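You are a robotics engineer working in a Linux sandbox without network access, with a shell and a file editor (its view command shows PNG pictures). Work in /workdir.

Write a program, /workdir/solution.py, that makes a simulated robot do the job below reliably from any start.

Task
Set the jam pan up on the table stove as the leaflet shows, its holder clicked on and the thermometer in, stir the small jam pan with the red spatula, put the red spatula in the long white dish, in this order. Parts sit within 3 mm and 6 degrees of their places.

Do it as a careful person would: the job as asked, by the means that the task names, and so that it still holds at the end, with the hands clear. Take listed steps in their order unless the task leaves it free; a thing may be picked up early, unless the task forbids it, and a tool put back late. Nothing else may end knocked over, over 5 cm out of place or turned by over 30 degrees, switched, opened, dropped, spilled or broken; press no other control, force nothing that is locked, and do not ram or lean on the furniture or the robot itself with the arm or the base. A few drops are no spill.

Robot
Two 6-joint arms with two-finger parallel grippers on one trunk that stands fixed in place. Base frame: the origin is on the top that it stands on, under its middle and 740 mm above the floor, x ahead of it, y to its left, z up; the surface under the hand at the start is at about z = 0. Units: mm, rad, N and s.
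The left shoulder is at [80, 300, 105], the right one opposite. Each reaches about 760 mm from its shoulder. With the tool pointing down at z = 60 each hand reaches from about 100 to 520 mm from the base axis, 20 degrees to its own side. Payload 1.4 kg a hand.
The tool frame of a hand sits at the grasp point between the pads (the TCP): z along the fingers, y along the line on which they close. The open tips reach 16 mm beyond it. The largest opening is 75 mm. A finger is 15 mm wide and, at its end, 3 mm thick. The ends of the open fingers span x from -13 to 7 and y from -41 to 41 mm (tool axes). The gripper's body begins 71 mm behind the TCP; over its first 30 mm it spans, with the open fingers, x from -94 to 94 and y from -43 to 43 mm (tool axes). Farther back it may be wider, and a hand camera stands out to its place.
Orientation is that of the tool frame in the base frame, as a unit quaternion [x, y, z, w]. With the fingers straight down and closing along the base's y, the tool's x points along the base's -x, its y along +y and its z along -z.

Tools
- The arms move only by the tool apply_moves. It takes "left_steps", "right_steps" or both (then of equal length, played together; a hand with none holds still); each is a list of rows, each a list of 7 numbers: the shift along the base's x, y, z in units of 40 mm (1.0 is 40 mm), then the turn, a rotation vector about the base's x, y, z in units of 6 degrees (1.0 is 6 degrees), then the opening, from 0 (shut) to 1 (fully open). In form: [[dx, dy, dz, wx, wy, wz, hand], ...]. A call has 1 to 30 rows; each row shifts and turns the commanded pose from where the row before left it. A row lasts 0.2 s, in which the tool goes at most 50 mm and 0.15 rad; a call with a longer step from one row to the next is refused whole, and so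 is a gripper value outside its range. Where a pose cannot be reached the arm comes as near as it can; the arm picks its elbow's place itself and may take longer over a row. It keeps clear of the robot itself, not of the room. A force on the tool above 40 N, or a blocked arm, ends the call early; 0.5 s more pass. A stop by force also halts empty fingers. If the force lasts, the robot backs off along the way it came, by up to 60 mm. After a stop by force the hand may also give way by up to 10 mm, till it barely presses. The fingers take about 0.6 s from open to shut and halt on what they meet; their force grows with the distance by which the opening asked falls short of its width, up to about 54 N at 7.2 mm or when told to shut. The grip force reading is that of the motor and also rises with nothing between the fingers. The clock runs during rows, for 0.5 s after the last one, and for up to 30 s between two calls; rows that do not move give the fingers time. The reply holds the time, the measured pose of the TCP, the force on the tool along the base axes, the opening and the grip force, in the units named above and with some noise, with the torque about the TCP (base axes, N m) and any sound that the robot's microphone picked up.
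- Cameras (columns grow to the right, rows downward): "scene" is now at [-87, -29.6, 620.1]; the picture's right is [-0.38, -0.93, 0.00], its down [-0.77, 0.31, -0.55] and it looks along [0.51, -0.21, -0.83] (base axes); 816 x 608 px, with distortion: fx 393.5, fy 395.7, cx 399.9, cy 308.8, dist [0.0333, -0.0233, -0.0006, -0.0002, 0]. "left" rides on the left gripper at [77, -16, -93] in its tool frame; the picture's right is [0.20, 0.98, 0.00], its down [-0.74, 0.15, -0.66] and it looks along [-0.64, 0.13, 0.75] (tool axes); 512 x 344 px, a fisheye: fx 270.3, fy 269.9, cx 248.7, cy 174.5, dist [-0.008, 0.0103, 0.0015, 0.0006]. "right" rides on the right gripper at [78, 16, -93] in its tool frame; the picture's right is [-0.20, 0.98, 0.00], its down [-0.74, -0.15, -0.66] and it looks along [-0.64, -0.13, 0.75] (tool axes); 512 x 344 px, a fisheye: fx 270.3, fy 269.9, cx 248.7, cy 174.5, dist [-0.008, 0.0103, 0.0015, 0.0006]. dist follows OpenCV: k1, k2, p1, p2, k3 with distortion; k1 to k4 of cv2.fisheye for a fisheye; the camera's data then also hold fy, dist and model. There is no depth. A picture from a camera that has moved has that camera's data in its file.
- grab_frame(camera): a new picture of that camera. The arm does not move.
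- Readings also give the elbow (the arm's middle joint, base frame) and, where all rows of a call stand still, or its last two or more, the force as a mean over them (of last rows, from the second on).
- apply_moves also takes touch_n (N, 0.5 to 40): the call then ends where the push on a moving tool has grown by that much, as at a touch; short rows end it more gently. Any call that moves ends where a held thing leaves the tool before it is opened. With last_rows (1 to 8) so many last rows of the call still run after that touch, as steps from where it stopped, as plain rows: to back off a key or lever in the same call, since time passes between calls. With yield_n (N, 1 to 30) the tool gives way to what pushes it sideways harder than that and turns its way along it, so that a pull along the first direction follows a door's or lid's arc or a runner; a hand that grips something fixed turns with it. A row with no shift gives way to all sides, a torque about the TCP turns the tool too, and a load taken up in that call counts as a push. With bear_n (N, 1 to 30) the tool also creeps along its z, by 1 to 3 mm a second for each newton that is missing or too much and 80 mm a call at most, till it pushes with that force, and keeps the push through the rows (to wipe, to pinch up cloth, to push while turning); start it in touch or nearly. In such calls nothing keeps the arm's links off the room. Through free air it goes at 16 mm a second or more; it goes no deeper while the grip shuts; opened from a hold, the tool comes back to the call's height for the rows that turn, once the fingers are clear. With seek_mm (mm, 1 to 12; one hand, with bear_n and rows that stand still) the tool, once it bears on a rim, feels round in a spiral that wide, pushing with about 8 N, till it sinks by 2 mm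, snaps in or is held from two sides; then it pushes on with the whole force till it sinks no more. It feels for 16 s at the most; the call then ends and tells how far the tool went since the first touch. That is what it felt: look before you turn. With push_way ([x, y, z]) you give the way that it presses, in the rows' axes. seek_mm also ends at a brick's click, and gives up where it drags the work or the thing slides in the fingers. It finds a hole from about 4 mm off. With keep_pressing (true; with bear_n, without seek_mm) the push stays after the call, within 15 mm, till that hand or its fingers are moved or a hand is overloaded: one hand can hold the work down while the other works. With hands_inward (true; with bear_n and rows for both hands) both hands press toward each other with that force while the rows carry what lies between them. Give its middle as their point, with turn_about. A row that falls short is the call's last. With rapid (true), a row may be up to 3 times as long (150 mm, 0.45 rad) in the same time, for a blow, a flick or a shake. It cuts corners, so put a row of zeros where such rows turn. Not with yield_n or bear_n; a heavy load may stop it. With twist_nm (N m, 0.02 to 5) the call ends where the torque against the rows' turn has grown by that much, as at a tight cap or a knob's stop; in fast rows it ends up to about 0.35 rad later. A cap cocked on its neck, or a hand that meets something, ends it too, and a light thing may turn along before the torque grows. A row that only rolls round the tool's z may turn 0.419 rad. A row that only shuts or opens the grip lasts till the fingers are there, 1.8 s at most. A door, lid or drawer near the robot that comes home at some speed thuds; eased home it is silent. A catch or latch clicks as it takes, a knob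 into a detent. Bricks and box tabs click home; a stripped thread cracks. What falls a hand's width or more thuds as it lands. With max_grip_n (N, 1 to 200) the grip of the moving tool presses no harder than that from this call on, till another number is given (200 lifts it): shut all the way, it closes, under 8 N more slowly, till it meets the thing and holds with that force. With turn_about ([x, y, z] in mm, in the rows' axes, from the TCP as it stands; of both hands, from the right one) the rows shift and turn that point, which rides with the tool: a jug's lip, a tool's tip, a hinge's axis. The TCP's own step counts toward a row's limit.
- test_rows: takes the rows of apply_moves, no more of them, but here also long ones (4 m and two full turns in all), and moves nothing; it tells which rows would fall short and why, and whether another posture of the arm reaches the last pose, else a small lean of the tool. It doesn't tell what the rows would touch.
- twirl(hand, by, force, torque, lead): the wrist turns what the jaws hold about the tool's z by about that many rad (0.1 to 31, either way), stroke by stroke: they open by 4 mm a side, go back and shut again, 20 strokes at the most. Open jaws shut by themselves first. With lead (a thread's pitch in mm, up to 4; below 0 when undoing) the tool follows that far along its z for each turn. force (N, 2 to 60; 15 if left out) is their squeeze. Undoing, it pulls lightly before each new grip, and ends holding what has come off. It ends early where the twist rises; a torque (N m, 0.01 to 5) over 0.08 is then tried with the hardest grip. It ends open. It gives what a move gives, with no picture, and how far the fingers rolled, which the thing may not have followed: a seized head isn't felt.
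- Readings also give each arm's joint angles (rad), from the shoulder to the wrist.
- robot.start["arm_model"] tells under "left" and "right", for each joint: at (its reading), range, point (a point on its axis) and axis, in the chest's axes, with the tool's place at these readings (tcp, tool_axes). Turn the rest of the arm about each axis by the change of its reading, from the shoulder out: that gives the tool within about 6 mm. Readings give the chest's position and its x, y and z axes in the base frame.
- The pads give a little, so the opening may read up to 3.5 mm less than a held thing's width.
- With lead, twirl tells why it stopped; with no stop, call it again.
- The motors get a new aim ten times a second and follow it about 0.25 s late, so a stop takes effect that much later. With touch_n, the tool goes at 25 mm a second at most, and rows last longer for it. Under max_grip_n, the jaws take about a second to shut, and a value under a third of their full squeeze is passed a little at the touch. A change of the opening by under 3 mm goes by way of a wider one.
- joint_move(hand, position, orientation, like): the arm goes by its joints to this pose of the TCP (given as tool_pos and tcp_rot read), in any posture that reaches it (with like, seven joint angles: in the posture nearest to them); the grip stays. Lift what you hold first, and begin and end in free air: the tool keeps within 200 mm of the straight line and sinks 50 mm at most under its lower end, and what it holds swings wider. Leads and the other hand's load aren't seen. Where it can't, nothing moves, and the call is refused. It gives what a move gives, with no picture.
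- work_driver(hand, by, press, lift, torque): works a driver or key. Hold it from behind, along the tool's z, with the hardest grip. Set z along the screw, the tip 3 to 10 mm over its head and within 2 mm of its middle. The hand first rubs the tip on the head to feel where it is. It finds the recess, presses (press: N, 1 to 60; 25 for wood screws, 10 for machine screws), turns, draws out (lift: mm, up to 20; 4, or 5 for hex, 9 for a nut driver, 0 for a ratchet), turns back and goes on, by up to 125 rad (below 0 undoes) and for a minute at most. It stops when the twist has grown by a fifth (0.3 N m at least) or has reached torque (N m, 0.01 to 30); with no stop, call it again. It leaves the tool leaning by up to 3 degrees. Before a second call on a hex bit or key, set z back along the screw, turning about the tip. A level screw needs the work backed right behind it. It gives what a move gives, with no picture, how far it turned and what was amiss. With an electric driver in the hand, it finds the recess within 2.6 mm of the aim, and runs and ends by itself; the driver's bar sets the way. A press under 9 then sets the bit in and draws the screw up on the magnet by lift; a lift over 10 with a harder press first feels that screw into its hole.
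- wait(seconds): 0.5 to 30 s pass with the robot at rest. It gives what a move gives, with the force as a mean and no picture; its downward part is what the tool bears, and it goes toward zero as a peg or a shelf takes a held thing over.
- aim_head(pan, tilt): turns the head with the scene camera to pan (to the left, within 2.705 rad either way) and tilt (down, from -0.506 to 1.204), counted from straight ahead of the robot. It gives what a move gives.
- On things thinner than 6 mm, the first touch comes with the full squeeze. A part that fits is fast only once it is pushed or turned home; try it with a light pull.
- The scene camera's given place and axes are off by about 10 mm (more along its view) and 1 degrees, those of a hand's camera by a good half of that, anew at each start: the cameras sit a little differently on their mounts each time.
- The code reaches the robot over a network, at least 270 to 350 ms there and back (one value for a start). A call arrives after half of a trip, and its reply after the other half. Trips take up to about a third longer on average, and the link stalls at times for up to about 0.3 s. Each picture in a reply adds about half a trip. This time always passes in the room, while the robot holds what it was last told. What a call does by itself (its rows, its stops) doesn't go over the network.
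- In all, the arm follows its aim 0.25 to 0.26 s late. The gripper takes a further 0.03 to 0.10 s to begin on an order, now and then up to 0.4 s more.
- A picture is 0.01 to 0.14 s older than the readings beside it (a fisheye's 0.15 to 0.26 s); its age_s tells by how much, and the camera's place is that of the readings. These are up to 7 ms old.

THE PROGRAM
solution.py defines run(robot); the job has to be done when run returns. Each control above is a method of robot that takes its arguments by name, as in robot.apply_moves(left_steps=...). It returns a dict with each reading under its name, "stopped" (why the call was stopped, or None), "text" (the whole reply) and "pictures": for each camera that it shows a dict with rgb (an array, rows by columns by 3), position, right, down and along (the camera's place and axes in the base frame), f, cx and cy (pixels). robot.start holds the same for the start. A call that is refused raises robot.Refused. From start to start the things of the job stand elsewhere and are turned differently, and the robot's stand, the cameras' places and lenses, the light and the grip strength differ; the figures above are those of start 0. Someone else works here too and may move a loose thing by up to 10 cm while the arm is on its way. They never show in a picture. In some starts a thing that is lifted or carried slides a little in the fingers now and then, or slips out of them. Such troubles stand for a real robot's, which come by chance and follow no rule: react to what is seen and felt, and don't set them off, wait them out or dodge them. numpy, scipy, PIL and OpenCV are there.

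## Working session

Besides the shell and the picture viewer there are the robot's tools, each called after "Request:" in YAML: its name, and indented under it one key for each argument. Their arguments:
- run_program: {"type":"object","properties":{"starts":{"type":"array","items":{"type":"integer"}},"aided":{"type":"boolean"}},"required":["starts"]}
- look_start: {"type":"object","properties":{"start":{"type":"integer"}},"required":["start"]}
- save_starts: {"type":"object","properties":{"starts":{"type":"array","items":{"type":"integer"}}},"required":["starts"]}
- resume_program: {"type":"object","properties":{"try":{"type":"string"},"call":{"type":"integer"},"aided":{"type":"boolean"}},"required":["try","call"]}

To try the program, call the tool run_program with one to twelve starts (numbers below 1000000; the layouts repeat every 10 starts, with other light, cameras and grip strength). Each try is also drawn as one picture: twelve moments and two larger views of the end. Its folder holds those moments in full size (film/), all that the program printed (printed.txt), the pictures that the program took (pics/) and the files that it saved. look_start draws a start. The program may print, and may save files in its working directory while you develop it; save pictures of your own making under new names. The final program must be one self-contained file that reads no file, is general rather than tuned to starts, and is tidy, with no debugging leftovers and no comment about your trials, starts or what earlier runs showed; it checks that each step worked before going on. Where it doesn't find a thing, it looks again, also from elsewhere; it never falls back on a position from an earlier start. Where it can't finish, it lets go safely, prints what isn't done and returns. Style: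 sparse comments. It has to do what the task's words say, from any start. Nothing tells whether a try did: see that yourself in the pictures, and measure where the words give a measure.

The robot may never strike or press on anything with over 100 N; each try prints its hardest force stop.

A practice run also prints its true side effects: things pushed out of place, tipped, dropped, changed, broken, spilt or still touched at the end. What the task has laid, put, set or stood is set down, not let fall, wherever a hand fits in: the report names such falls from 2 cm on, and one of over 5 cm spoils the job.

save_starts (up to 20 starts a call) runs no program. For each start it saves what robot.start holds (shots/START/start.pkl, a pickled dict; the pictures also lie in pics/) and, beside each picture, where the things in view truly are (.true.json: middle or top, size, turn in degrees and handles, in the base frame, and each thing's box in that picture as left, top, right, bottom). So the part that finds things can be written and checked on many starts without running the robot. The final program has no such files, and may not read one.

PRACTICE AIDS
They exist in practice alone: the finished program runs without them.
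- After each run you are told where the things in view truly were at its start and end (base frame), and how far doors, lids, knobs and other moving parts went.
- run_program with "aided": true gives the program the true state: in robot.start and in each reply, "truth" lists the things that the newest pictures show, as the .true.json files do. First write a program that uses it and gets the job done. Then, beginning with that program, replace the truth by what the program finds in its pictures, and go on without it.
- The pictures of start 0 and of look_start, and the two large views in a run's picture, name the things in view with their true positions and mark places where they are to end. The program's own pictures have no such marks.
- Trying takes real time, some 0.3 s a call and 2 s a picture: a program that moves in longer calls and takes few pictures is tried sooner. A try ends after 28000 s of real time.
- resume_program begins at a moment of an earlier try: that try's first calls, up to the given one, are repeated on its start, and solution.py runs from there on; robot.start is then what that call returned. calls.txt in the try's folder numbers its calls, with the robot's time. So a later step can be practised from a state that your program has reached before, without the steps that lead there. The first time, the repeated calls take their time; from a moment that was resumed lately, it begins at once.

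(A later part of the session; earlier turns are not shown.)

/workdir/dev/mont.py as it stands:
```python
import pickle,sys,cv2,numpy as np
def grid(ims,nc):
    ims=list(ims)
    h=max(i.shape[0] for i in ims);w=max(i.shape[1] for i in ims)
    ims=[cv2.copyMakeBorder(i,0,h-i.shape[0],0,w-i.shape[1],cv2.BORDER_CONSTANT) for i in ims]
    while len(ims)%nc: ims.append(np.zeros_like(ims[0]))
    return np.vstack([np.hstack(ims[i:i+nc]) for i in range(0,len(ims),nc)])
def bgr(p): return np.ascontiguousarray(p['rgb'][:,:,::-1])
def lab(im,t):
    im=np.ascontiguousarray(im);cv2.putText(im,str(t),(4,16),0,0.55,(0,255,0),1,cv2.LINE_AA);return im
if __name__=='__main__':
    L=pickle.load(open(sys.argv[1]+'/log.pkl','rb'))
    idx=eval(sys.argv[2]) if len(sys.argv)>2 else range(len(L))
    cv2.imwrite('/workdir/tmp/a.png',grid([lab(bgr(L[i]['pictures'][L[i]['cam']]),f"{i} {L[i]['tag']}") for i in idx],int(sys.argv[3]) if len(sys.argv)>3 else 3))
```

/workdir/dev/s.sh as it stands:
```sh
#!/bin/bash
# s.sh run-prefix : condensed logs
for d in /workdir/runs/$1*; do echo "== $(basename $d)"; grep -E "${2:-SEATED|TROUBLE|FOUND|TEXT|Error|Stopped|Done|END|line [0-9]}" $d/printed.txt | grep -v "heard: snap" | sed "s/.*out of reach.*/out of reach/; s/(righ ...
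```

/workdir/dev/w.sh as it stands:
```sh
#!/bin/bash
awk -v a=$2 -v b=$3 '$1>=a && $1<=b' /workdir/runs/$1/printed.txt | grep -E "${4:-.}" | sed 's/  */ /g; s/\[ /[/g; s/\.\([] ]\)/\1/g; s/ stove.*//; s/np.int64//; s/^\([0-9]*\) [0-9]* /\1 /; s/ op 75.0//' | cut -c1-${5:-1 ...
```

Request:
run_program:
  starts: [120,121,122,123,124,125,126,127,128,129]

```text
start 120: the program ran to its end; ended at 705 s after 377 calls; force stops 0; side effects: none; picture: runs/026_start120/film.png
truly, at the start (base frame, mm): table stove middle [329.0, -255.0, 36.0], turned 99.0 degrees; brass burner crown middle [354.0, -507.0, 18.0], turned -18.0 degrees; small burner lid middle [449.0, -503.0, 20.0], turned -178.0 degrees; pan support middle [218.0, 33.0, 32.0], turned -51.0 degrees; small jam pan middle [471.0, 72.0, 48.0], turned -91.0 degrees; sugar thermometer middle [368.0, -687.0, 28.0], turned -88.0 degrees; thermometer holder middle [246.0, -511.0, 40.0], turned -88.0 degrees; red spatula middle [358.0, -602.0, 28.0], turned -88.0 degrees; stove dish top [595.0, -630.0, 4.0], turned -90.0 degrees; blue t-shirt middle [354.0, 310.0, 32.0], its own corners (two of the hem, then the upper outer ends) [[350.0, 389.0, 1.0], [358.0, 317.0, 1.0], [256.0, 261.0, 1.0], [431.0, 365.0, 1.0]], the middle of its top edge [332.0, 226.0, 5.0], 20% lying open; tool board middle [367.0, -587.0, 20.0], turned -88.0 degrees; green jar cloth middle [628.0, 315.0, 15.0], its own corners [[594.0, 358.0, 3.0], [609.0, 224.0, 35.0], [683.0, 219.0, 10.0], [699.0, 363.0, 1.0]], 39% lying open; pan board middle [379.0, 49.0, 5.0], turned -91.0 degrees; checked tea towel middle [330.0, -828.0, 26.0], its own corners [[342.0, -760.0, 1.0], [235.0, -794.0, 1.0], [270.0, -888.0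, 1.0], [355.0, -780.0, 38.0]], 21% lying open
truly, at the end (base frame, mm): table stove middle [329.0, -255.0, 36.0], turned 99.0 degrees; pan support middle [323.0, -255.0, 78.0], turned -171.0 degrees; small jam pan middle [320.0, -256.0, 130.0], turned 99.0 degrees; sugar thermometer middle [263.0, -264.0, 199.0], turned -81.0 degrees; thermometer holder middle [257.0, -266.0, 167.0], turned 99.0 degrees; red spatula middle [599.0, -631.0, 9.0], turned 179.0 degrees; stove dish top [595.0, -630.0, 4.0], turned -90.0 degrees; pan board middle [379.0, 49.0, 5.0], turned -91.0 degrees; blue t-shirt middle [354.0, 310.0, 32.0], its own corners (two of the hem, then the upper outer ends) [[350.0, 389.0, 1.0], [358.0, 317.0, 1.0], [256.0, 261.0, 1.0], [431.0, 365.0, 1.0]], the middle of its top edge [332.0, 226.0, 5.0], 20% lying open; tool board middle [367.0, -587.0, 20.0], turned -88.0 degrees; green jar cloth middle [628.0, 315.0, 15.0], its own corners [[594.0, 358.0, 3.0], [609.0, 224.0, 35.0], [683.0, 219.0, 10.0], [699.0, 363.0, 1.0]], 39% lying open

start 121: the program ran to its end; ended at 508 s after 264 calls; force stops 0; side effects: none; picture: runs/026_start121/film.png
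truly, at the start (base frame, mm): table stove middle [273.0, 44.0, 36.0], turned 166.0 degrees; brass burner crown middle [347.0, -210.0, 18.0], turned -17.0 degrees; small burner lid middle [442.0, -206.0, 20.0], turned -177.0 degrees; pan support middle [257.0, 362.0, 32.0], turned 128.0 degrees; small jam pan middle [481.0, 385.0, 48.0], turned -90.0 degrees; sugar thermometer middle [362.0, -390.0, 28.0], turned -87.0 degrees; thermometer holder middle [239.0, -215.0, 40.0], turned -87.0 degrees; red spatula middle [351.0, -305.0, 28.0], turned -87.0 degrees; stove dish top [595.0, -330.0, 4.0], turned -90.0 degrees; tool board middle [360.0, -290.0, 20.0], turned -87.0 degrees; pan board middle [390.0, 360.0, 5.0], turned -90.0 degrees; long white dish middle [595.0, -330.0, 8.0], turned -90.0 degrees; checked tea towel middle [330.0, -528.0, 26.0], its own corners [[342.0, -460.0, 1.0], [235.0, -494.0, 1.0], [270.0, -588.0, 1.0], [355.0, -480.0, 38.0]], 21% lying open; blue t-shirt middle [354.0, 610.0, 32.0], its own corners (two of the hem, then the upper outer ends) [[350.0, 689.0, 1.0], [358.0, 617.0, 1.0], [256.0, 561.0, 1.0], [431.0, 665.0, 1.0]], the middle of its top edge [332.0, 526.0, 5.0], 20% lying open; table stove leaflet middle [670.0, 45.0, 133.0], turned -90.0 degrees; green jar cloth middle [628.0, 615.0, 15.0], its own corners [[594.0, 658.0, 3.0], [609.0, 524.0, 35.0], [683.0, 519.0, 10.0], [699.0, 663.0, 1.0]], 39% lying open
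truly, at the end (base frame, mm): table stove middle [273.0, 44.0, 36.0], turned 166.0 degrees; pan support middle [270.0, 39.0, 78.0], turned 76.0 degrees; small jam pan middle [271.0, 35.0, 130.0], turned 167.0 degrees; sugar thermometer middle [259.0, -22.0, 199.0], turned -13.0 degrees; thermometer holder middle [257.0, -28.0, 167.0], turned 167.0 degrees; red spatula middle [595.0, -327.0, 9.0], turned 0.0 degrees; stove dish top [595.0, -330.0, 4.0], turned -90.0 degrees; pan board middle [390.0, 360.0, 5.0], turned -90.0 degrees; tool board middle [360.0, -290.0, 20.0], turned -87.0 degrees; blue t-shirt middle [354.0, 610.0, 32.0], its own corners (two of the hem, then the upper outer ends) [[350.0, 689.0, 1.0], [358.0, 617.0, 1.0], [256.0, 561.0, 1.0], [431.0, 665.0, 1.0]], the middle of its top edge [332.0, 526.0, 5.0], 20% lying open; checked tea towel middle [330.0, -528.0, 26.0], its own corners [[342.0, -460.0, 1.0], [235.0, -494.0, 1.0], [270.0, -588.0, 1.0], [355.0, -480.0, 38.0]], 21% lying open; long white dish middle [595.0, -330.0, 8.0], turned -90.0 degrees; green jar cloth middle [628.0, 615.0, 15.0], its own corners [[594.0, 658.0, 3.0], [609.0, 524.0, 35.0], [683.0, 519.0, 10.0], [699.0, 663.0, 1.0]], 39% lying open; table stove leaflet middle [670.0, 45.0, 133.0], turned -90.0 degrees

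start 122: the program ran to its end; ended at 731 s after 378 calls; force stops 0; side effects: none; picture: runs/026_start122/film.png
truly, at the start (base frame, mm): table stove middle [310.0, -268.0, 36.0], turned 170.0 degrees; brass burner crown middle [361.0, -506.0, 18.0], turned -19.0 degrees; small burner lid middle [456.0, -505.0, 20.0], turned -179.0 degrees; pan support middle [229.0, 80.0, 32.0], turned -77.0 degrees; small jam pan middle [455.0, 82.0, 48.0], turned -92.0 degrees; sugar thermometer middle [371.0, -686.0, 28.0], turned -89.0 degrees; thermometer holder middle [253.0, -508.0, 40.0], turned -89.0 degrees; red spatula middle [363.0, -601.0, 28.0], turned -89.0 degrees; stove dish top [595.0, -630.0, 4.0], turned -90.0 degrees; blue t-shirt middle [354.0, 310.0, 32.0], its own corners (two of the hem, then the upper outer ends) [[350.0, 389.0, 1.0], [358.0, 317.0, 1.0], [256.0, 261.0, 1.0], [431.0, 365.0, 1.0]], the middle of its top edge [332.0, 226.0, 5.0], 20% lying open; green jar cloth middle [628.0, 315.0, 15.0], its own corners [[594.0, 358.0, 3.0], [609.0, 224.0, 35.0], [683.0, 219.0, 10.0], [699.0, 363.0, 1.0]], 39% lying open; pan board middle [363.0, 59.0, 5.0], turned -92.0 degrees; table stove leaflet middle [670.0, -255.0, 133.0], turned -90.0 degrees; tool board middle [372.0, -586.0, 20.0], turned -89.0 degrees; long white dish middle [595.0, -630.0, 8.0], turned -90.0 degrees
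truly, at the end (base frame, mm): table stove middle [310.0, -268.0, 36.0], turned 170.0 degrees; pan support middle [308.0, -274.0, 78.0], turned -100.0 degrees; small jam pan middle [308.0, -277.0, 130.0], turned 170.0 degrees; sugar thermometer middle [298.0, -335.0, 199.0], turned -9.0 degrees; thermometer holder middle [297.0, -340.0, 167.0], turned 171.0 degrees; red spatula middle [598.0, -631.0, 9.0], turned 179.0 degrees; stove dish top [595.0, -630.0, 4.0], turned -90.0 degrees; pan board middle [363.0, 59.0, 5.0], turned -92.0 degrees; blue t-shirt middle [354.0, 310.0, 32.0], its own corners (two of the hem, then the upper outer ends) [[350.0, 389.0, 1.0], [358.0, 317.0, 1.0], [256.0, 261.0, 1.0], [431.0, 365.0, 1.0]], the middle of its top edge [332.0, 226.0, 5.0], 20% lying open; table stove leaflet middle [670.0, -255.0, 133.0], turned -90.0 degrees; green jar cloth middle [628.0, 315.0, 15.0], its own corners [[594.0, 358.0, 3.0], [609.0, 224.0, 35.0], [683.0, 219.0, 10.0], [699.0, 363.0, 1.0]], 39% lying open

start 123: the program ran to its end; ended at 516 s after 268 calls; force stops 0; side effects: none; picture: runs/026_start123/film.png
truly, at the start (base frame, mm): table stove middle [254.0, 44.0, 36.0], turned 174.0 degrees; brass burner crown middle [355.0, -200.0, 18.0], turned -20.0 degrees; small burner lid middle [450.0, -201.0, 20.0], turned 180.0 degrees; pan support middle [300.0, 322.0, 32.0], turned -91.0 degrees; small jam pan middle [476.0, 386.0, 48.0], turned -91.0 degrees; sugar thermometer middle [362.0, -380.0, 28.0], turned -90.0 degrees; thermometer holder middle [247.0, -200.0, 40.0], turned -90.0 degrees; red spatula middle [354.0, -295.0, 28.0], turned -90.0 degrees; stove dish top [595.0, -330.0, 4.0], turned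 -90.0 degrees; tool board middle [364.0, -280.0, 20.0], turned -90.0 degrees; pan board middle [385.0, 363.0, 5.0], turned -91.0 degrees; long white dish middle [595.0, -330.0, 8.0], turned -90.0 degrees; checked tea towel middle [330.0, -528.0, 26.0], its own corners [[342.0, -460.0, 1.0], [235.0, -494.0, 1.0], [270.0, -588.0, 1.0], [355.0, -480.0, 38.0]], 21% lying open; blue t-shirt middle [354.0, 610.0, 32.0], its own corners (two of the hem, then the upper outer ends) [[350.0, 689.0, 1.0], [358.0, 617.0, 1.0], [256.0, 561.0, 1.0], [431.0, 665.0, 1.0]], the middle of its top edge [332.0, 526.0, 5.0], 20% lying open; table stove leaflet middle [670.0, 45.0, 133.0], turned -90.0 degrees; green jar cloth middle [628.0, 615.0, 15.0], its own corners [[594.0, 658.0, 3.0], [609.0, 524.0, 35.0], [683.0, 519.0, 10.0], [699.0, 663.0, 1.0]], 39% lying open
truly, at the end (base frame, mm): table stove middle [254.0, 44.0, 36.0], turned 174.0 degrees; pan support middle [253.0, 39.0, 78.0], turned -96.0 degrees; small jam pan middle [254.0, 35.0, 130.0], turned 174.0 degrees; sugar thermometer middle [249.0, -24.0, 199.0], turned -7.0 degrees; thermometer holder middle [248.0, -30.0, 167.0], turned 174.0 degrees; red spatula middle [594.0, -330.0, 9.0], turned -1.0 degrees; stove dish top [595.0, -330.0, 4.0], turned -90.0 degrees; tool board middle [364.0, -280.0, 20.0], turned -90.0 degrees; pan board middle [385.0, 363.0, 5.0], turned -91.0 degrees; checked tea towel middle [330.0, -528.0, 26.0], its own corners [[342.0, -460.0, 1.0], [235.0, -494.0, 1.0], [270.0, -588.0, 1.0], [355.0, -480.0, 38.0]], 21% lying open; table stove leaflet middle [670.0, 45.0, 133.0], turned -90.0 degrees; long white dish middle [595.0, -330.0, 8.0], turned -90.0 degrees

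start 124: the program ran to its end; ended at 724 s after 368 calls; force stops 0; side effects: none; picture: runs/026_start124/film.png
truly, at the start (base frame, mm): table stove middle [383.0, -242.0, 36.0], turned -75.0 degrees; brass burner crown middle [363.0, -504.0, 18.0], turned -19.0 degrees; small burner lid middle [458.0, -503.0, 20.0], turned -179.0 degrees; pan support middle [253.0, 75.0, 32.0], turned 9.0 degrees; small jam pan middle [481.0, 85.0, 48.0], turned -90.0 degrees; sugar thermometer middle [372.0, -684.0, 28.0], turned -89.0 degrees; thermometer holder middle [255.0, -505.0, 40.0], turned -89.0 degrees; red spatula middle [364.0, -599.0, 28.0], turned -89.0 degrees; stove dish top [595.0, -630.0, 4.0], turned -90.0 degrees; blue t-shirt middle [353.0, 310.0, 32.0], its own corners (two of the hem, then the upper outer ends) [[350.0, 389.0, 1.0], [358.0, 317.0, 1.0], [256.0, 261.0, 1.0], [431.0, 365.0, 1.0]], the middle of its top edge [332.0, 226.0, 5.0], 20% lying open; tool board middle [374.0, -584.0, 20.0], turned -89.0 degrees; green jar cloth middle [628.0, 315.0, 15.0], its own corners [[594.0, 358.0, 3.0], [609.0, 224.0, 35.0], [683.0, 219.0, 10.0], [699.0, 363.0, 1.0]], 39% lying open; pan board middle [390.0, 60.0, 5.0], turned -90.0 degrees; checked tea towel middle [330.0, -828.0, 26.0], its own corners [[342.0, -760.0, 1.0], [235.0, -794.0, 1.0], [270.0, -888.0, 1.0], [355.0, -780.0, 38.0]], 21% lying open
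truly, at the end (base frame, mm): table stove middle [383.0, -242.0, 36.0], turned -75.0 degrees; brass burner crown middle [388.0, -241.0, 64.0], turned -78.0 degrees; pan support middle [389.0, -240.0, 78.0], turned -75.0 degrees; small jam pan middle [395.0, -242.0, 130.0], turned -75.0 degrees; sugar thermometer middle [451.0, -226.0, 199.0], turned -73.0 degrees; thermometer holder middle [457.0, -225.0, 167.0], turned -74.0 degrees; red spatula middle [598.0, -631.0, 9.0], turned -2.0 degrees; stove dish top [595.0, -630.0, 4.0], turned -90.0 degrees; blue t-shirt middle [354.0, 310.0, 32.0], its own corners (two of the hem, then the upper outer ends) [[350.0, 389.0, 1.0], [358.0, 317.0, 1.0], [256.0, 261.0, 1.0], [431.0, 365.0, 1.0]], the middle of its top edge [332.0, 226.0, 5.0], 20% lying open; pan board middle [390.0, 60.0, 5.0], turned -90.0 degrees; green jar cloth middle [628.0, 315.0, 15.0], its own corners [[594.0, 358.0, 3.0], [609.0, 224.0, 35.0], [683.0, 219.0, 10.0], [699.0, 363.0, 1.0]], 39% lying open; raspberry jam middle [372.0, -110.0, 808.0], turned 7.0 degrees; gift board middle [455.0, -70.0, 765.0], turned 0.0 degrees

start 125: the program ran to its end; ended at 823 s after 458 calls; force stops 0; side effects: none; picture: runs/026_start125/film.png
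truly, at the start (base frame, mm): table stove middle [274.0, 56.0, 36.0], turned 92.0 degrees; brass burner crown middle [346.0, -202.0, 18.0], turned -18.0 degrees; small burner lid middle [441.0, -198.0, 20.0], turned -178.0 degrees; pan support middle [301.0, 314.0, 32.0], turned -92.0 degrees; small jam pan middle [478.0, 377.0, 48.0], turned -92.0 degrees; sugar thermometer middle [360.0, -381.0, 28.0], turned -88.0 degrees; thermometer holder middle [238.0, -206.0, 40.0], turned -88.0 degrees; red spatula middle [349.0, -297.0, 28.0], turned -88.0 degrees; stove dish top [595.0, -330.0, 4.0], turned -90.0 degrees; tool board middle [359.0, -281.0, 20.0], turned -88.0 degrees; pan board middle [386.0, 354.0, 5.0], turned -92.0 degrees; long white dish middle [595.0, -330.0, 8.0], turned -90.0 degrees; checked tea towel middle [330.0, -528.0, 26.0], its own corners [[342.0, -460.0, 1.0], [235.0, -494.0, 1.0], [270.0, -588.0, 1.0], [355.0, -480.0, 38.0]], 21% lying open; blue t-shirt middle [354.0, 610.0, 32.0], its own corners (two of the hem, then the upper outer ends) [[350.0, 689.0, 1.0], [358.0, 617.0, 1.0], [256.0, 561.0, 1.0], [431.0, 665.0, 1.0]], the middle of its top edge [332.0, 526.0, 5.0], 20% lying open; table stove leaflet middle [670.0, 45.0, 133.0], turned -90.0 degrees; green jar cloth middle [628.0, 615.0, 15.0], its own corners [[594.0, 658.0, 3.0], [609.0, 524.0, 35.0], [683.0, 519.0, 10.0], [699.0, 663.0, 1.0]], 39% lying open
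truly, at the end (base frame, mm): table stove middle [274.0, 56.0, 36.0], turned 92.0 degrees; pan support middle [267.0, 56.0, 78.0], turned -87.0 degrees; small jam pan middle [264.0, 57.0, 130.0], turned 92.0 degrees; sugar thermometer middle [205.0, 55.0, 199.0], turned -93.0 degrees; thermometer holder middle [200.0, 54.0, 167.0], turned 90.0 degrees; red spatula middle [597.0, -325.0, 9.0], turned 180.0 degrees; stove dish top [595.0, -330.0, 4.0], turned -90.0 degrees; tool board middle [359.0, -281.0, 20.0], turned -88.0 degrees; filled jelly jar middle [440.0, -315.0, 807.0], turned 180.0 degrees; filled jelly jar middle [440.0, -405.0, 807.0], turned -130.0 degrees

start 126: the program ran to its end; ended at 817 s after 421 calls; force stops 0; side effects: none; picture: runs/026_start126/film.png
truly, at the start (base frame, mm): table stove middle [385.0, -279.0, 36.0], turned -81.0 degrees; brass burner crown middle [357.0, -496.0, 18.0], turned -22.0 degrees; small burner lid middle [452.0, -499.0, 20.0], turned 178.0 degrees; pan support middle [249.0, 91.0, 32.0], turned 14.0 degrees; small jam pan middle [481.0, 85.0, 48.0], turned -90.0 degrees; sugar thermometer middle [358.0, -676.0, 28.0], turned -92.0 degrees; thermometer holder middle [249.0, -493.0, 40.0], turned -92.0 degrees; red spatula middle [354.0, -591.0, 28.0], turned -92.0 degrees; stove dish top [595.0, -630.0, 4.0], turned -90.0 degrees; blue t-shirt middle [353.0, 310.0, 32.0], its own corners (two of the hem, then the upper outer ends) [[350.0, 389.0, 1.0], [358.0, 317.0, 1.0], [256.0, 261.0, 1.0], [431.0, 365.0, 1.0]], the middle of its top edge [332.0, 226.0, 5.0], 20% lying open; tool board middle [364.0, -576.0, 20.0], turned -92.0 degrees; green jar cloth middle [628.0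, 315.0, 15.0], its own corners [[594.0, 358.0, 3.0], [609.0, 224.0, 35.0], [683.0, 219.0, 10.0], [699.0, 363.0, 1.0]], 39% lying open; pan board middle [390.0, 60.0, 5.0], turned -90.0 degrees; checked tea towel middle [330.0, -828.0, 26.0], its own corners [[342.0, -760.0, 1.0], [235.0, -794.0, 1.0], [270.0, -888.0, 1.0], [355.0, -780.0, 38.0]], 21% lying open
truly, at the end (base frame, mm): table stove middle [385.0, -279.0, 36.0], turned -81.0 degrees; pan support middle [391.0, -277.0, 78.0], turned -81.0 degrees; small jam pan middle [395.0, -279.0, 130.0], turned -81.0 degrees; sugar thermometer middle [454.0, -270.0, 199.0], turned -82.0 degrees; thermometer holder middle [459.0, -269.0, 167.0], turned -81.0 degrees; red spatula middle [601.0, -631.0, 9.0], turned 1.0 degrees; stove dish top [595.0, -630.0, 4.0], turned -90.0 degrees; tool board middle [364.0, -576.0, 20.0], turned -92.0 degrees; pan board middle [390.0, 60.0, 5.0], turned -90.0 degrees; checked tea towel middle [330.0, -828.0, 26.0], its own corners [[342.0, -760.0, 1.0], [235.0, -794.0, 1.0], [270.0, -888.0, 1.0], [355.0, -780.0, 38.0]], 21% lying open

start 127: the program ran to its end; ended at 787 s after 403 calls; force stops 0; side effects: none; picture: runs/026_start127/film.png
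truly, at the start (base frame, mm): table stove middle [408.0, -271.0, 36.0], turned 99.0 degrees; brass burner crown middle [350.0, -506.0, 18.0], turned -25.0 degrees; small burner lid middle [445.0, -515.0, 20.0], turned 175.0 degrees; pan support middle [219.0, 59.0, 32.0], turned -104.0 degrees; small jam pan middle [489.0, 52.0, 48.0], turned 176.0 degrees; sugar thermometer middle [341.0, -686.0, 28.0], turned -95.0 degrees; thermometer holder middle [243.0, -496.0, 40.0], turned -95.0 degrees; red spatula middle [342.0, -601.0, 28.0], turned -95.0 degrees; stove dish top [595.0, -630.0, 4.0], turned -90.0 degrees; blue t-shirt middle [354.0, 310.0, 32.0], its own corners (two of the hem, then the upper outer ends) [[350.0, 389.0, 1.0], [358.0, 317.0, 1.0], [256.0, 261.0, 1.0], [431.0, 365.0, 1.0]], the middle of its top edge [332.0, 226.0, 5.0], 20% lying open; tool board middle [353.0, -587.0, 20.0], turned -95.0 degrees; green jar cloth middle [628.0, 315.0, 15.0], its own corners [[594.0, 358.0, 3.0], [609.0, 224.0, 35.0], [683.0, 219.0, 10.0], [699.0, 363.0, 1.0]], 39% lying open; pan board middle [368.0, 58.0, 5.0], turned -92.0 degrees; checked tea towel middle [330.0, -828.0, 26.0], its own corners [[342.0, -760.0, 1.0], [235.0, -794.0, 1.0], [270.0, -888.0, 1.0], [355.0, -780.0, 38.0]], 21% lying open
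truly, at the end (base frame, mm): table stove middle [408.0, -271.0, 36.0], turned 99.0 degrees; pan support middle [404.0, -272.0, 78.0], turned -171.0 degrees; small jam pan middle [399.0, -271.0, 130.0], turned 99.0 degrees; sugar thermometer middle [341.0, -281.0, 199.0], turned -84.0 degrees; thermometer holder middle [335.0, -281.0, 167.0], turned 99.0 degrees; red spatula middle [596.0, -630.0, 9.0], turned 0.0 degrees; stove dish top [595.0, -630.0, 4.0], turned -90.0 degrees; blue t-shirt middle [354.0, 310.0, 32.0], its own corners (two of the hem, then the upper outer ends) [[350.0, 389.0, 1.0], [358.0, 317.0, 1.0], [256.0, 261.0, 1.0], [431.0, 365.0, 1.0]], the middle of its top edge [332.0, 226.0, 5.0], 20% lying open; pan board middle [368.0, 58.0, 5.0], turned -92.0 degrees; green jar cloth middle [628.0, 315.0, 15.0], its own corners [[594.0, 358.0, 3.0], [609.0, 224.0, 35.0], [683.0, 219.0, 10.0], [699.0, 363.0, 1.0]], 39% lying open; table stove leaflet middle [670.0, -255.0, 133.0], turned -90.0 degrees; tool board middle [353.0, -587.0, 20.0], turned -95.0 degrees

start 128: the program ran to its end; ended at 650 s after 325 calls; force stops 0; side effects: none; picture: runs/026_start128/film.png
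truly, at the start (base frame, mm): table stove middle [305.0, -264.0, 36.0], turned 15.0 degrees; brass burner crown middle [365.0, -495.0, 18.0], turned -20.0 degrees; small burner lid middle [460.0, -495.0, 20.0], turned 180.0 degrees; pan support middle [244.0, 44.0, 32.0], turned -110.0 degrees; small jam pan middle [454.0, 80.0, 48.0], turned -91.0 degrees; sugar thermometer middle [373.0, -675.0, 28.0], turned -90.0 degrees; thermometer holder middle [257.0, -495.0, 40.0], turned -90.0 degrees; red spatula middle [365.0, -590.0, 28.0], turned -90.0 degrees; stove dish top [595.0, -630.0, 4.0], turned -90.0 degrees; blue t-shirt middle [354.0, 310.0, 32.0], its own corners (two of the hem, then the upper outer ends) [[350.0, 389.0, 1.0], [358.0, 317.0, 1.0], [256.0, 261.0, 1.0], [431.0, 365.0, 1.0]], the middle of its top edge [332.0, 226.0, 5.0], 20% lying open; tool board middle [375.0, -575.0, 20.0], turned -90.0 degrees; green jar cloth middle [628.0, 315.0, 15.0], its own corners [[594.0, 358.0, 3.0], [609.0, 224.0, 35.0], [683.0, 219.0, 10.0], [699.0, 363.0, 1.0]], 39% lying open; pan board middle [363.0, 57.0, 5.0], turned -91.0 degrees; checked tea towel middle [330.0, -828.0, 26.0], its own corners [[342.0, -760.0, 1.0], [235.0, -794.0, 1.0], [270.0, -888.0, 1.0], [355.0, -780.0, 38.0]], 21% lying open
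truly, at the end (base frame, mm): table stove middle [305.0, -264.0, 36.0], turned 15.0 degrees; pan support middle [302.0, -258.0, 78.0], turned -165.0 degrees; small jam pan middle [302.0, -254.0, 130.0], turned 14.0 degrees; sugar thermometer middle [289.0, -198.0, 199.0], turned 13.0 degrees; thermometer holder middle [287.0, -192.0, 167.0], turned 13.0 degrees; red spatula middle [600.0, -628.0, 9.0], turned 179.0 degrees; stove dish top [595.0, -630.0, 4.0], turned -90.0 degrees; tool board middle [375.0, -575.0, 20.0], turned -90.0 degrees; pan board middle [363.0, 57.0, 5.0], turned -91.0 degrees

start 129: the program ran to its end; ended at 664 s after 338 calls; force stops 0; side effects: none; picture: runs/026_start129/film.png
truly, at the start (base frame, mm): table stove middle [376.0, -256.0, 36.0], turned -97.0 degrees; brass burner crown middle [365.0, -495.0, 18.0], turned -20.0 degrees; small burner lid middle [460.0, -495.0, 20.0], turned 180.0 degrees; pan support middle [241.0, 77.0, 32.0], turned -157.0 degrees; small jam pan middle [468.0, 75.0, 48.0], turned -91.0 degrees; sugar thermometer middle [373.0, -675.0, 28.0], turned -90.0 degrees; thermometer holder middle [257.0, -495.0, 40.0], turned -90.0 degrees; red spatula middle [365.0, -590.0, 28.0], turned -90.0 degrees; stove dish top [595.0, -630.0, 4.0], turned -90.0 degrees; blue t-shirt middle [353.0, 310.0, 32.0], its own corners (two of the hem, then the upper outer ends) [[350.0, 389.0, 1.0], [358.0, 317.0, 1.0], [256.0, 261.0, 1.0], [431.0, 365.0, 1.0]], the middle of its top edge [332.0, 226.0, 5.0], 20% lying open; green jar cloth middle [628.0, 315.0, 15.0], its own corners [[594.0, 358.0, 3.0], [609.0, 224.0, 35.0], [683.0, 219.0, 10.0], [699.0, 363.0, 1.0]], 39% lying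 open; pan board middle [376.0, 51.0, 5.0], turned -91.0 degrees; table stove leaflet middle [670.0, -227.0, 133.0], turned -89.0 degrees; tool board middle [375.0, -575.0, 20.0], turned -90.0 degrees; long white dish middle [595.0, -630.0, 8.0], turned -90.0 degrees
truly, at the end (base frame, mm): table stove middle [376.0, -256.0, 36.0], turned -97.0 degrees; pan support middle [380.0, -257.0, 78.0], turned 174.0 degrees; small jam pan middle [384.0, -257.0, 130.0], turned -96.0 degrees; sugar thermometer middle [443.0, -263.0, 199.0], turned -99.0 degrees; thermometer holder middle [448.0, -264.0, 167.0], turned -97.0 degrees; red spatula middle [596.0, -629.0, 9.0], turned 0.0 degrees; stove dish top [595.0, -630.0, 4.0], turned -90.0 degrees; pan board middle [376.0, 51.0, 5.0], turned -91.0 degrees; blue t-shirt middle [354.0, 310.0, 32.0], its own corners (two of the hem, then the upper outer ends) [[350.0, 389.0, 1.0], [358.0, 317.0, 1.0], [256.0, 261.0, 1.0], [431.0, 365.0, 1.0]], the middle of its top edge [332.0, 226.0, 5.0], 20% lying open; table stove leaflet middle [670.0, -227.0, 133.0], turned -89.0 degrees
```

```bash
cd /workdir; dev/s.sh 026 "SEATED.*False|TROUBLE|FOUND|TEXT|Error|Stopped|Done|line [0-9]"; for d in runs/026*; do grep "SEATED pan" $d/printed.txt | tail -n 2 | tr '\n' ' '; echo; done
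```

```text
== 026_start120
Done: the stove is set up, the jam is stirred and the spatula lies in the dish.
== 026_start121
Done: the stove is set up, the jam is stirred and the spatula lies in the dish.
== 026_start122
Done: the stove is set up, the jam is stirred and the spatula lies in the dish.
== 026_start123
Done: the stove is set up, the jam is stirred and the spatula lies in the dish.
== 026_start124
Done: the stove is set up, the jam is stirred and the spatula lies in the dish.
== 026_start125
193 TEXT stopped in row 1 SLIP
193 TROUBLE the right arm stopped in row 1 SLIP
201 FOUND thermometer [256.2 -389.8 19.7 -70.1 67.4 -66.3]
321 TROUBLE the thermometer does not go down into its place
Done: the stove is set up, the jam is stirred and the spatula lies in the dish.
== 026_start126
115 TROUBLE the right hand has lost its load
116 TEXT stopped in row 1 SLIP
128 FOUND pan [475.7 86.2 9.9 -0.2 0.6 -93.6]
172 pan False [1.9 -0.1 0.2] [0.1 0.1 -0.5] 
338 TEXT stopped in row 5 SLIP
338 TROUBLE the left arm stopped in row 5 SLIP
Done: the stove is set up, the jam is stirred and the spatula lies in the dish.
== 026_start127
191 pan False [1.7 0.7 -0.3] [-0 -0 -0.6] 
357 TEXT None the right wrist leant on something, up to 6 N
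358 TROUBLE the right arm touches something
Done: the stove is set up, the jam is stirred and the spatula lies in the dish.
== 026_start128
Done: the stove is set up, the jam is stirred and the spatula lies in the dish.
== 026_start129
27 FOUND thermometer [264.4 -674.8 31.9 -67.7 71.7 -66.7]
Done: the stove is set up, the jam is stirred and the spatula lies in the dish.
222 395  SEATED pan True [-0.1  0.4 -0.1] [-0.  -0.  -0.4]  375 698  SEATED pan True [-0.3  0.4 -0.2] [-0.  -0.  -0.2]  
179 319  SEATED pan True [ 0.2 -0.2 -0. ] [-0.   0.   0.8]  262 499  SEATED pan True [ 0.3 -0.5 -0.1] [-0.   0.   0.8]  
179 326  SEATED pan True [ 0.3 -0.9 -0.3] [-0.   0.  -0.4]  376 723  SEATED pan True [ 0.8 -0.6 -0. ] [ 0.  -0.  -0.2]  
179 327  SEATED pan True [-0.8  0.3 -0.1] [-0.1  0.   0.4]  266 510  SEATED pan True [-0.8  0.2 -0.1] [-0.1 -0.1  0.6]  
183 334  SEATED pan True [0.5 1.3 0.1] [ 0.  -0.   0.6]  366 716  SEATED pan True [ 2.   1.3 -0. ] [ 0.1 -0.   0.4]  
183 335  SEATED pan True [-0.1  1.4 -0.1] [0.  0.1 1.5]  456 814  SEATED pan True [0.2 0.9 0.1] [ 0.  -0.1 -0.2]  
227 412  SEATED pan True [ 1.6  0.3 -0.2] [-0.   0.1 -0. ]  419 807  SEATED pan True [ 1.9  0.1 -0.1] [ 0.   0.1 -0.1]  
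234 422  SEATED pan True [ 0.5  0.  -0.1] [-0.1 -0.1  0.1]  401 778  SEATED pan True [1.  0.8 0.3] [-0.  -0.  -0.2]  
181 327  SEATED pan True [-0.2  0.4  0. ] [-0.   0.1 -0.9]  323 643  SEATED pan True [-0.5  0.4 -0. ] [ 0.   0.  -1.4]  
184 336  SEATED pan True [ 0.6 -0.7 -0. ] [-0.   0.   0.2]  336 655  SEATED pan True [ 0.5 -0.8  0.2] [-0.   0.   0.4]  
```

```bash
cd /workdir; ls runs/026_start124; cat dev/pt.py; cat dev/lib.py | head -80; dev/w.sh 026_start124 183 368 "PLAN|pan|steer|grip|STATE" 170 | cut -c1-170 | tail -80
```

```text
calls.txt
film
film.png
log.pkl
pics
printed.txt
solution.py
state_crown.pkl
state_holder.pkl
state_lay.pkl
state_lid.pkl
state_pan.pkl
state_stir.pkl
state_support.pkl
state_thermometer.pkl
from lib import *
for i in map(int,sys.argv[2:]):
    W,sh,o=replay(sys.argv[1],i);t={t['name']:t for t in o['truth']};p,s=t['small jam pan'],t['pan support']
    print(i,o['n'],'bel',sixd(inv(W['stove']@SEATS['pan'].poses[0])@W['pan']).round(1),'inhand',sixd(inv(GRIPS['pan'].grasps[norm((GRIPS['pan'].grasps - inv(W.local['pan'])) * [1, 1, 1, 0.02], axis=(1, 2)).argmin()])@inv(W.local['pan'])).round(1),'true',p['centre'],p['tilt'],p['foot_top_z'],s['centre'],s['yaw'])
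import os
os.environ['OMP_NUM_THREADS']='1';os.environ['OPENBLAS_NUM_THREADS']='1'
import glob,pickle,sys,time,json
for f in sorted(glob.glob('/workdir/src/p*.py')): exec(compile(open(f).read(),f,'exec'))
from mont import grid,bgr,lab as label
cv2.setNumThreads(1)
np.set_printoptions(precision=2,suppress=True,linewidth=190)
TRUE={'stove':('table stove',[0,-6,35.5]),'crown':('brass burner crown',[0,0,8]),'lid':('small burner lid',[0,0,8]),'support':('pan support',[0,0,21.5]),
   'pan':('small jam pan',[0,3.2,37.5]),'holder':('thermometer holder',[0,0,16]),'thermometer':('sugar thermometer',[0,0,102.5]),'spatula':('red spatula',[0,0,125]),
   'tool board':('tool board',[0,0,20]),'pan board':('pan board',[0,0,5]),'dish':('stove dish',[0,0,4])}
def truth_poses(tr):
    tr={t['name']:t for t in tr};out={}
    for n,(name,c) in TRUE.items():
        if name not in tr: continue
        t=tr[name]
        if n=='dish': out[n]=shift(*t['top'][:2])@turn(UP,t['yaw']*DEG);continue
        p=np.array(t['centre'],float);p[2]=np.mean(t['foot_top_z'])
        R=rot([0,0,(t['yaw']+45*(n=='support'))*DEG])@rot([t['tilt']*DEG*(1 if n=='holder' else -1),0,0])
        out[n]=pose(R,p-R@c)
    return out
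def sixd(T): return six(T)*[1,1,1,1/DEG,1/DEG,1/DEG]
def rgb_of(shot): return (255*np.clip(cv2.cvtColor(shot.lab,cv2.COLOR_Lab2BGR),0,1)**.7).astype(np.uint8)
def overlay(W,shot,k=2,names=None):
    im=cv2.resize(rgb_of(shot),None,fx=k,fy=k,interpolation=cv2.INTER_CUBIC)
    for n in names or W.things():
        o=W.tracer(shot,n)(W.relative(shot.camera,n)[0])
        for u in (o.uv+.5)*k-.5: cv2.circle(im,tuple((u*16).astype(int)),8,(0,255,0),-1,cv2.LINE_AA,4)
    return im
def closeup(shot,T,o,P,rad,size=380):
    X=xf(T,np.array([P],float))[0];uv=shot.lens(X);r=rad*shot.f[0]/norm(X)
    k=size/(2*r)*(-1 if shot.fisheye else 1);A=np.array([[k,0,size/2-k*uv[0]],[0,k,size/2-k*uv[1]]])
    im=cv2.warpAffine(rgb_of(shot),A,(size,size),flags=cv2.INTER_CUBIC)
    for u in (o.uv if o else []): cv2.circle(im,tuple(((A[:,:2]@u+A[:,2])*16).astype(int)),12,(0,255,0),-1,cv2.LINE_AA,4)
    return im
def show(im,name='a'): cv2.imwrite(f'/workdir/tmp/{name}.png',im)
def load(run):
    L=pickle.load(open(f'/workdir/runs/{run}/log.pkl','rb'))
    st=int(run.split('start')[1]);s=pickle.load(open(f'/workdir/shots/{st}/start.pkl','rb'))
    O={}
    for l in L: O.update(truth_poses(l.get('truth',[])))
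    return s,L,O
_logs={}
def getlog(run):
    run=glob.glob(f'/workdir/runs/{run}*')[0] if not os.path.exists(f'/workdir/runs/{run}') else f'/workdir/runs/{run}'
    if run not in _logs: _logs.clear();_logs[run]=pickle.load(open(run+'/log.pkl','rb'))
    return _logs[run]
def replay(run,i):
    import copy
    o=getlog(run)['obs'][i];W=World.__new__(World);vars(W).update(copy.deepcopy(o['world']))
    pic=dict(o['pic'],rgb=cv2.imdecode(o['pic']['rgb'],1))
    return W,W.shot(o['cam'],pic,o['q']),o
def planner_at(run,i):
    W=replay(run,i)[0];P=Planner(W);st=pickle.load(open(glob.glob(f'/workdir/runs/{run}/state_crown.pkl')[0],'rb'));vars(P).update(st[1]);P.map_room();return W,P
183 see#76 scene pan 0.81/0.87 d0.3
183 SEATED pan True [0.5 1.3 0.1] [0 -0 0.6] 
183 STATE thermometer cpu 76
183 PLAN thermometer ('take', 'right', (21))
188 steer 2 calls [0.2 -1.5 0.4 0.1 0.3 0.1]
191 steer 3 calls [0.8 -0.5 0.1 -0.1 -0.5 0 ]
192 grip right (0, 25) 27.3 25.8
194 PLAN thermometer ('pass', 'right', (276))
201 steer 3 calls [-1.9 -1.1 0 1.2 -0.8 0.3]
204 steer 3 calls [0.7 0.9 0.2 0.3 0.2 -0.1]
205 grip left (0, 25) 6.9 39.2
206 grip right (47.3,) 47.5 0.1
208 PLAN thermometer ('finish', 'left', (0))
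211 see#85 scene therm -- holde --
213 see#86 left therm 0.68/0.41 d0.8 holde --
214 see#87 right therm 0.46/0.35 d2.5 holde 1.41/1.00 d0.9
216 see#88 left therm 0.65/0.41 d0.3 holde --
217 see#89 right therm 1.47/0.42 d1.5 holde 1.03/0.88 d0.9
222 see#90 left holde -- therm 0.71/0.41 d0.2
223 see#91 right holde 1.03/0.79 d0.2 therm 1.44/0.44 d0.2
228 see#92 left holde -- therm 0.68/0.41 d0.1
229 see#93 right holde 1.01/0.76 d0.2 therm 1.46/0.47 d0.9
234 see#94 left holde -- therm 0.66/0.42 d0.1
235 see#95 right holde 1.12/0.75 d0.1 therm 1.35/0.48 d0.4
239 see#96 left holde -- therm 0.66/0.41 d0.0
240 see#97 right holde 1.07/0.80 d0.0 therm 1.44/0.46 d0.6
240 steer 23 calls [-0.1 0.3 0.6 0 -0.4 0.3]
242 see#98 left holde -- therm 0.65/0.41 d0.0
243 see#99 right holde 1.10/0.69 d0.2 therm 1.41/0.49 d1.2
245 see#100 left holde -- therm --
246 see#101 right holde 1.24/0.68 d0.1 therm 0.96/0.59 d0.5
252 see#102 left holde -- therm 0.74/0.42 d0.1
253 see#103 right holde 1.07/0.82 d0.5 therm 1.49/0.45 d0.3
253 steer 6 calls [-0.1 1.2 0.1 -0 0 -0 ]
255 see#104 left holde -- therm 0.69/0.41 d0.1
256 see#105 right holde 1.08/0.73 d0.2 therm 1.35/0.52 d2.0
262 see#106 left holde -- therm 0.74/0.41 d0.0
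263 see#107 right holde 1.08/0.76 d0.2 therm 1.47/0.45 d1.3
263 steer 6 calls [0.6 -0.4 -0.3 0.1 0.3 -0.1]
265 see#108 left holde -- therm 0.68/0.41 d0.1
266 see#109 right holde 1.13/0.66 d0.1 therm 1.45/0.51 d0.5
268 see#110 left holde -- therm --
269 see#111 right holde 1.23/0.66 d0.7 therm 0.86/0.61 d1.1
270 grip left (26.9,) 26.9 0.0
272 see#112 left therm 0.94/0.56 d1.4 holde --
273 see#113 right therm 1.07/0.73 d1.5 holde 1.27/0.67 d0.5
273 STATE stir cpu 92
273 PLAN spatula ('take', 'right', (70))
284 steer 8 calls [1 -1.4 1.2 -0.2 0.4 0.5]
289 steer 5 calls [-0.3 -0.6 1 -0.1 0.3 0.2]
290 grip right (0, 200) 19.3 53.1
292 PLAN spatula ('finish', 'right', (6))
295 see#119 left spatu 0.69/0.64 d2.0 pan 0.87/0.73 d1.1
296 see#120 scene spatu 0.41/0.92 d2.3 pan 0.80/0.90 d0.5
298 see#121 left spatu 0.55/0.75 d1.1 pan 0.96/0.89 d1.5
299 see#122 scene spatu -- pan 0.91/0.34 d0.2
301 see#123 left spatu 0.44/0.81 d0.7 pan 0.99/0.89 d0.4
302 see#124 scene spatu -- pan 0.93/0.34 d0.1
302 steer 3 calls [0.8 0.7 -1.6 0.5 -0.6 -0.2]
315 STATE lay cpu 98
315 PLAN spatula ('pass', 'right', (18))
322 steer 3 calls [-0.7 -0.7 2 0.4 -0.2 -0.8]
327 steer 5 calls [-0.5 1.1 0.2 0 -0.1 0.3]
328 grip left (0, 200) 16.0 52.7
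329 grip right (39.3,) 39.5 0.0
331 PLAN spatula ('pass', 'left', (68))
339 steer 4 calls [0.7 2.3 -1.2 -0.2 0.1 -0.3]
342 steer 3 calls [0 0.5 0.1 -0.2 0.1 -0.4]
343 grip right (0, 200) 19.5 52.8
344 grip left (36.0,) 35.9 0.0
346 PLAN spatula ('finish', 'right', (42))
352 steer 2 calls [0.6 -2 -1.9 0.3 0.1 0 ]
355 grip right (39.5,) 39.5 0.0
361 see#140 right pan 0.97/0.87 d1.9
363 see#141 right pan 1.37/0.84 d1.9
365 see#142 left pan 0.84/0.93 d2.8
366 see#143 scene pan 0.76/0.66 d0.3
366 SEATED pan True [2 1.3 -0 ] [0.1 -0 0.4] 
```

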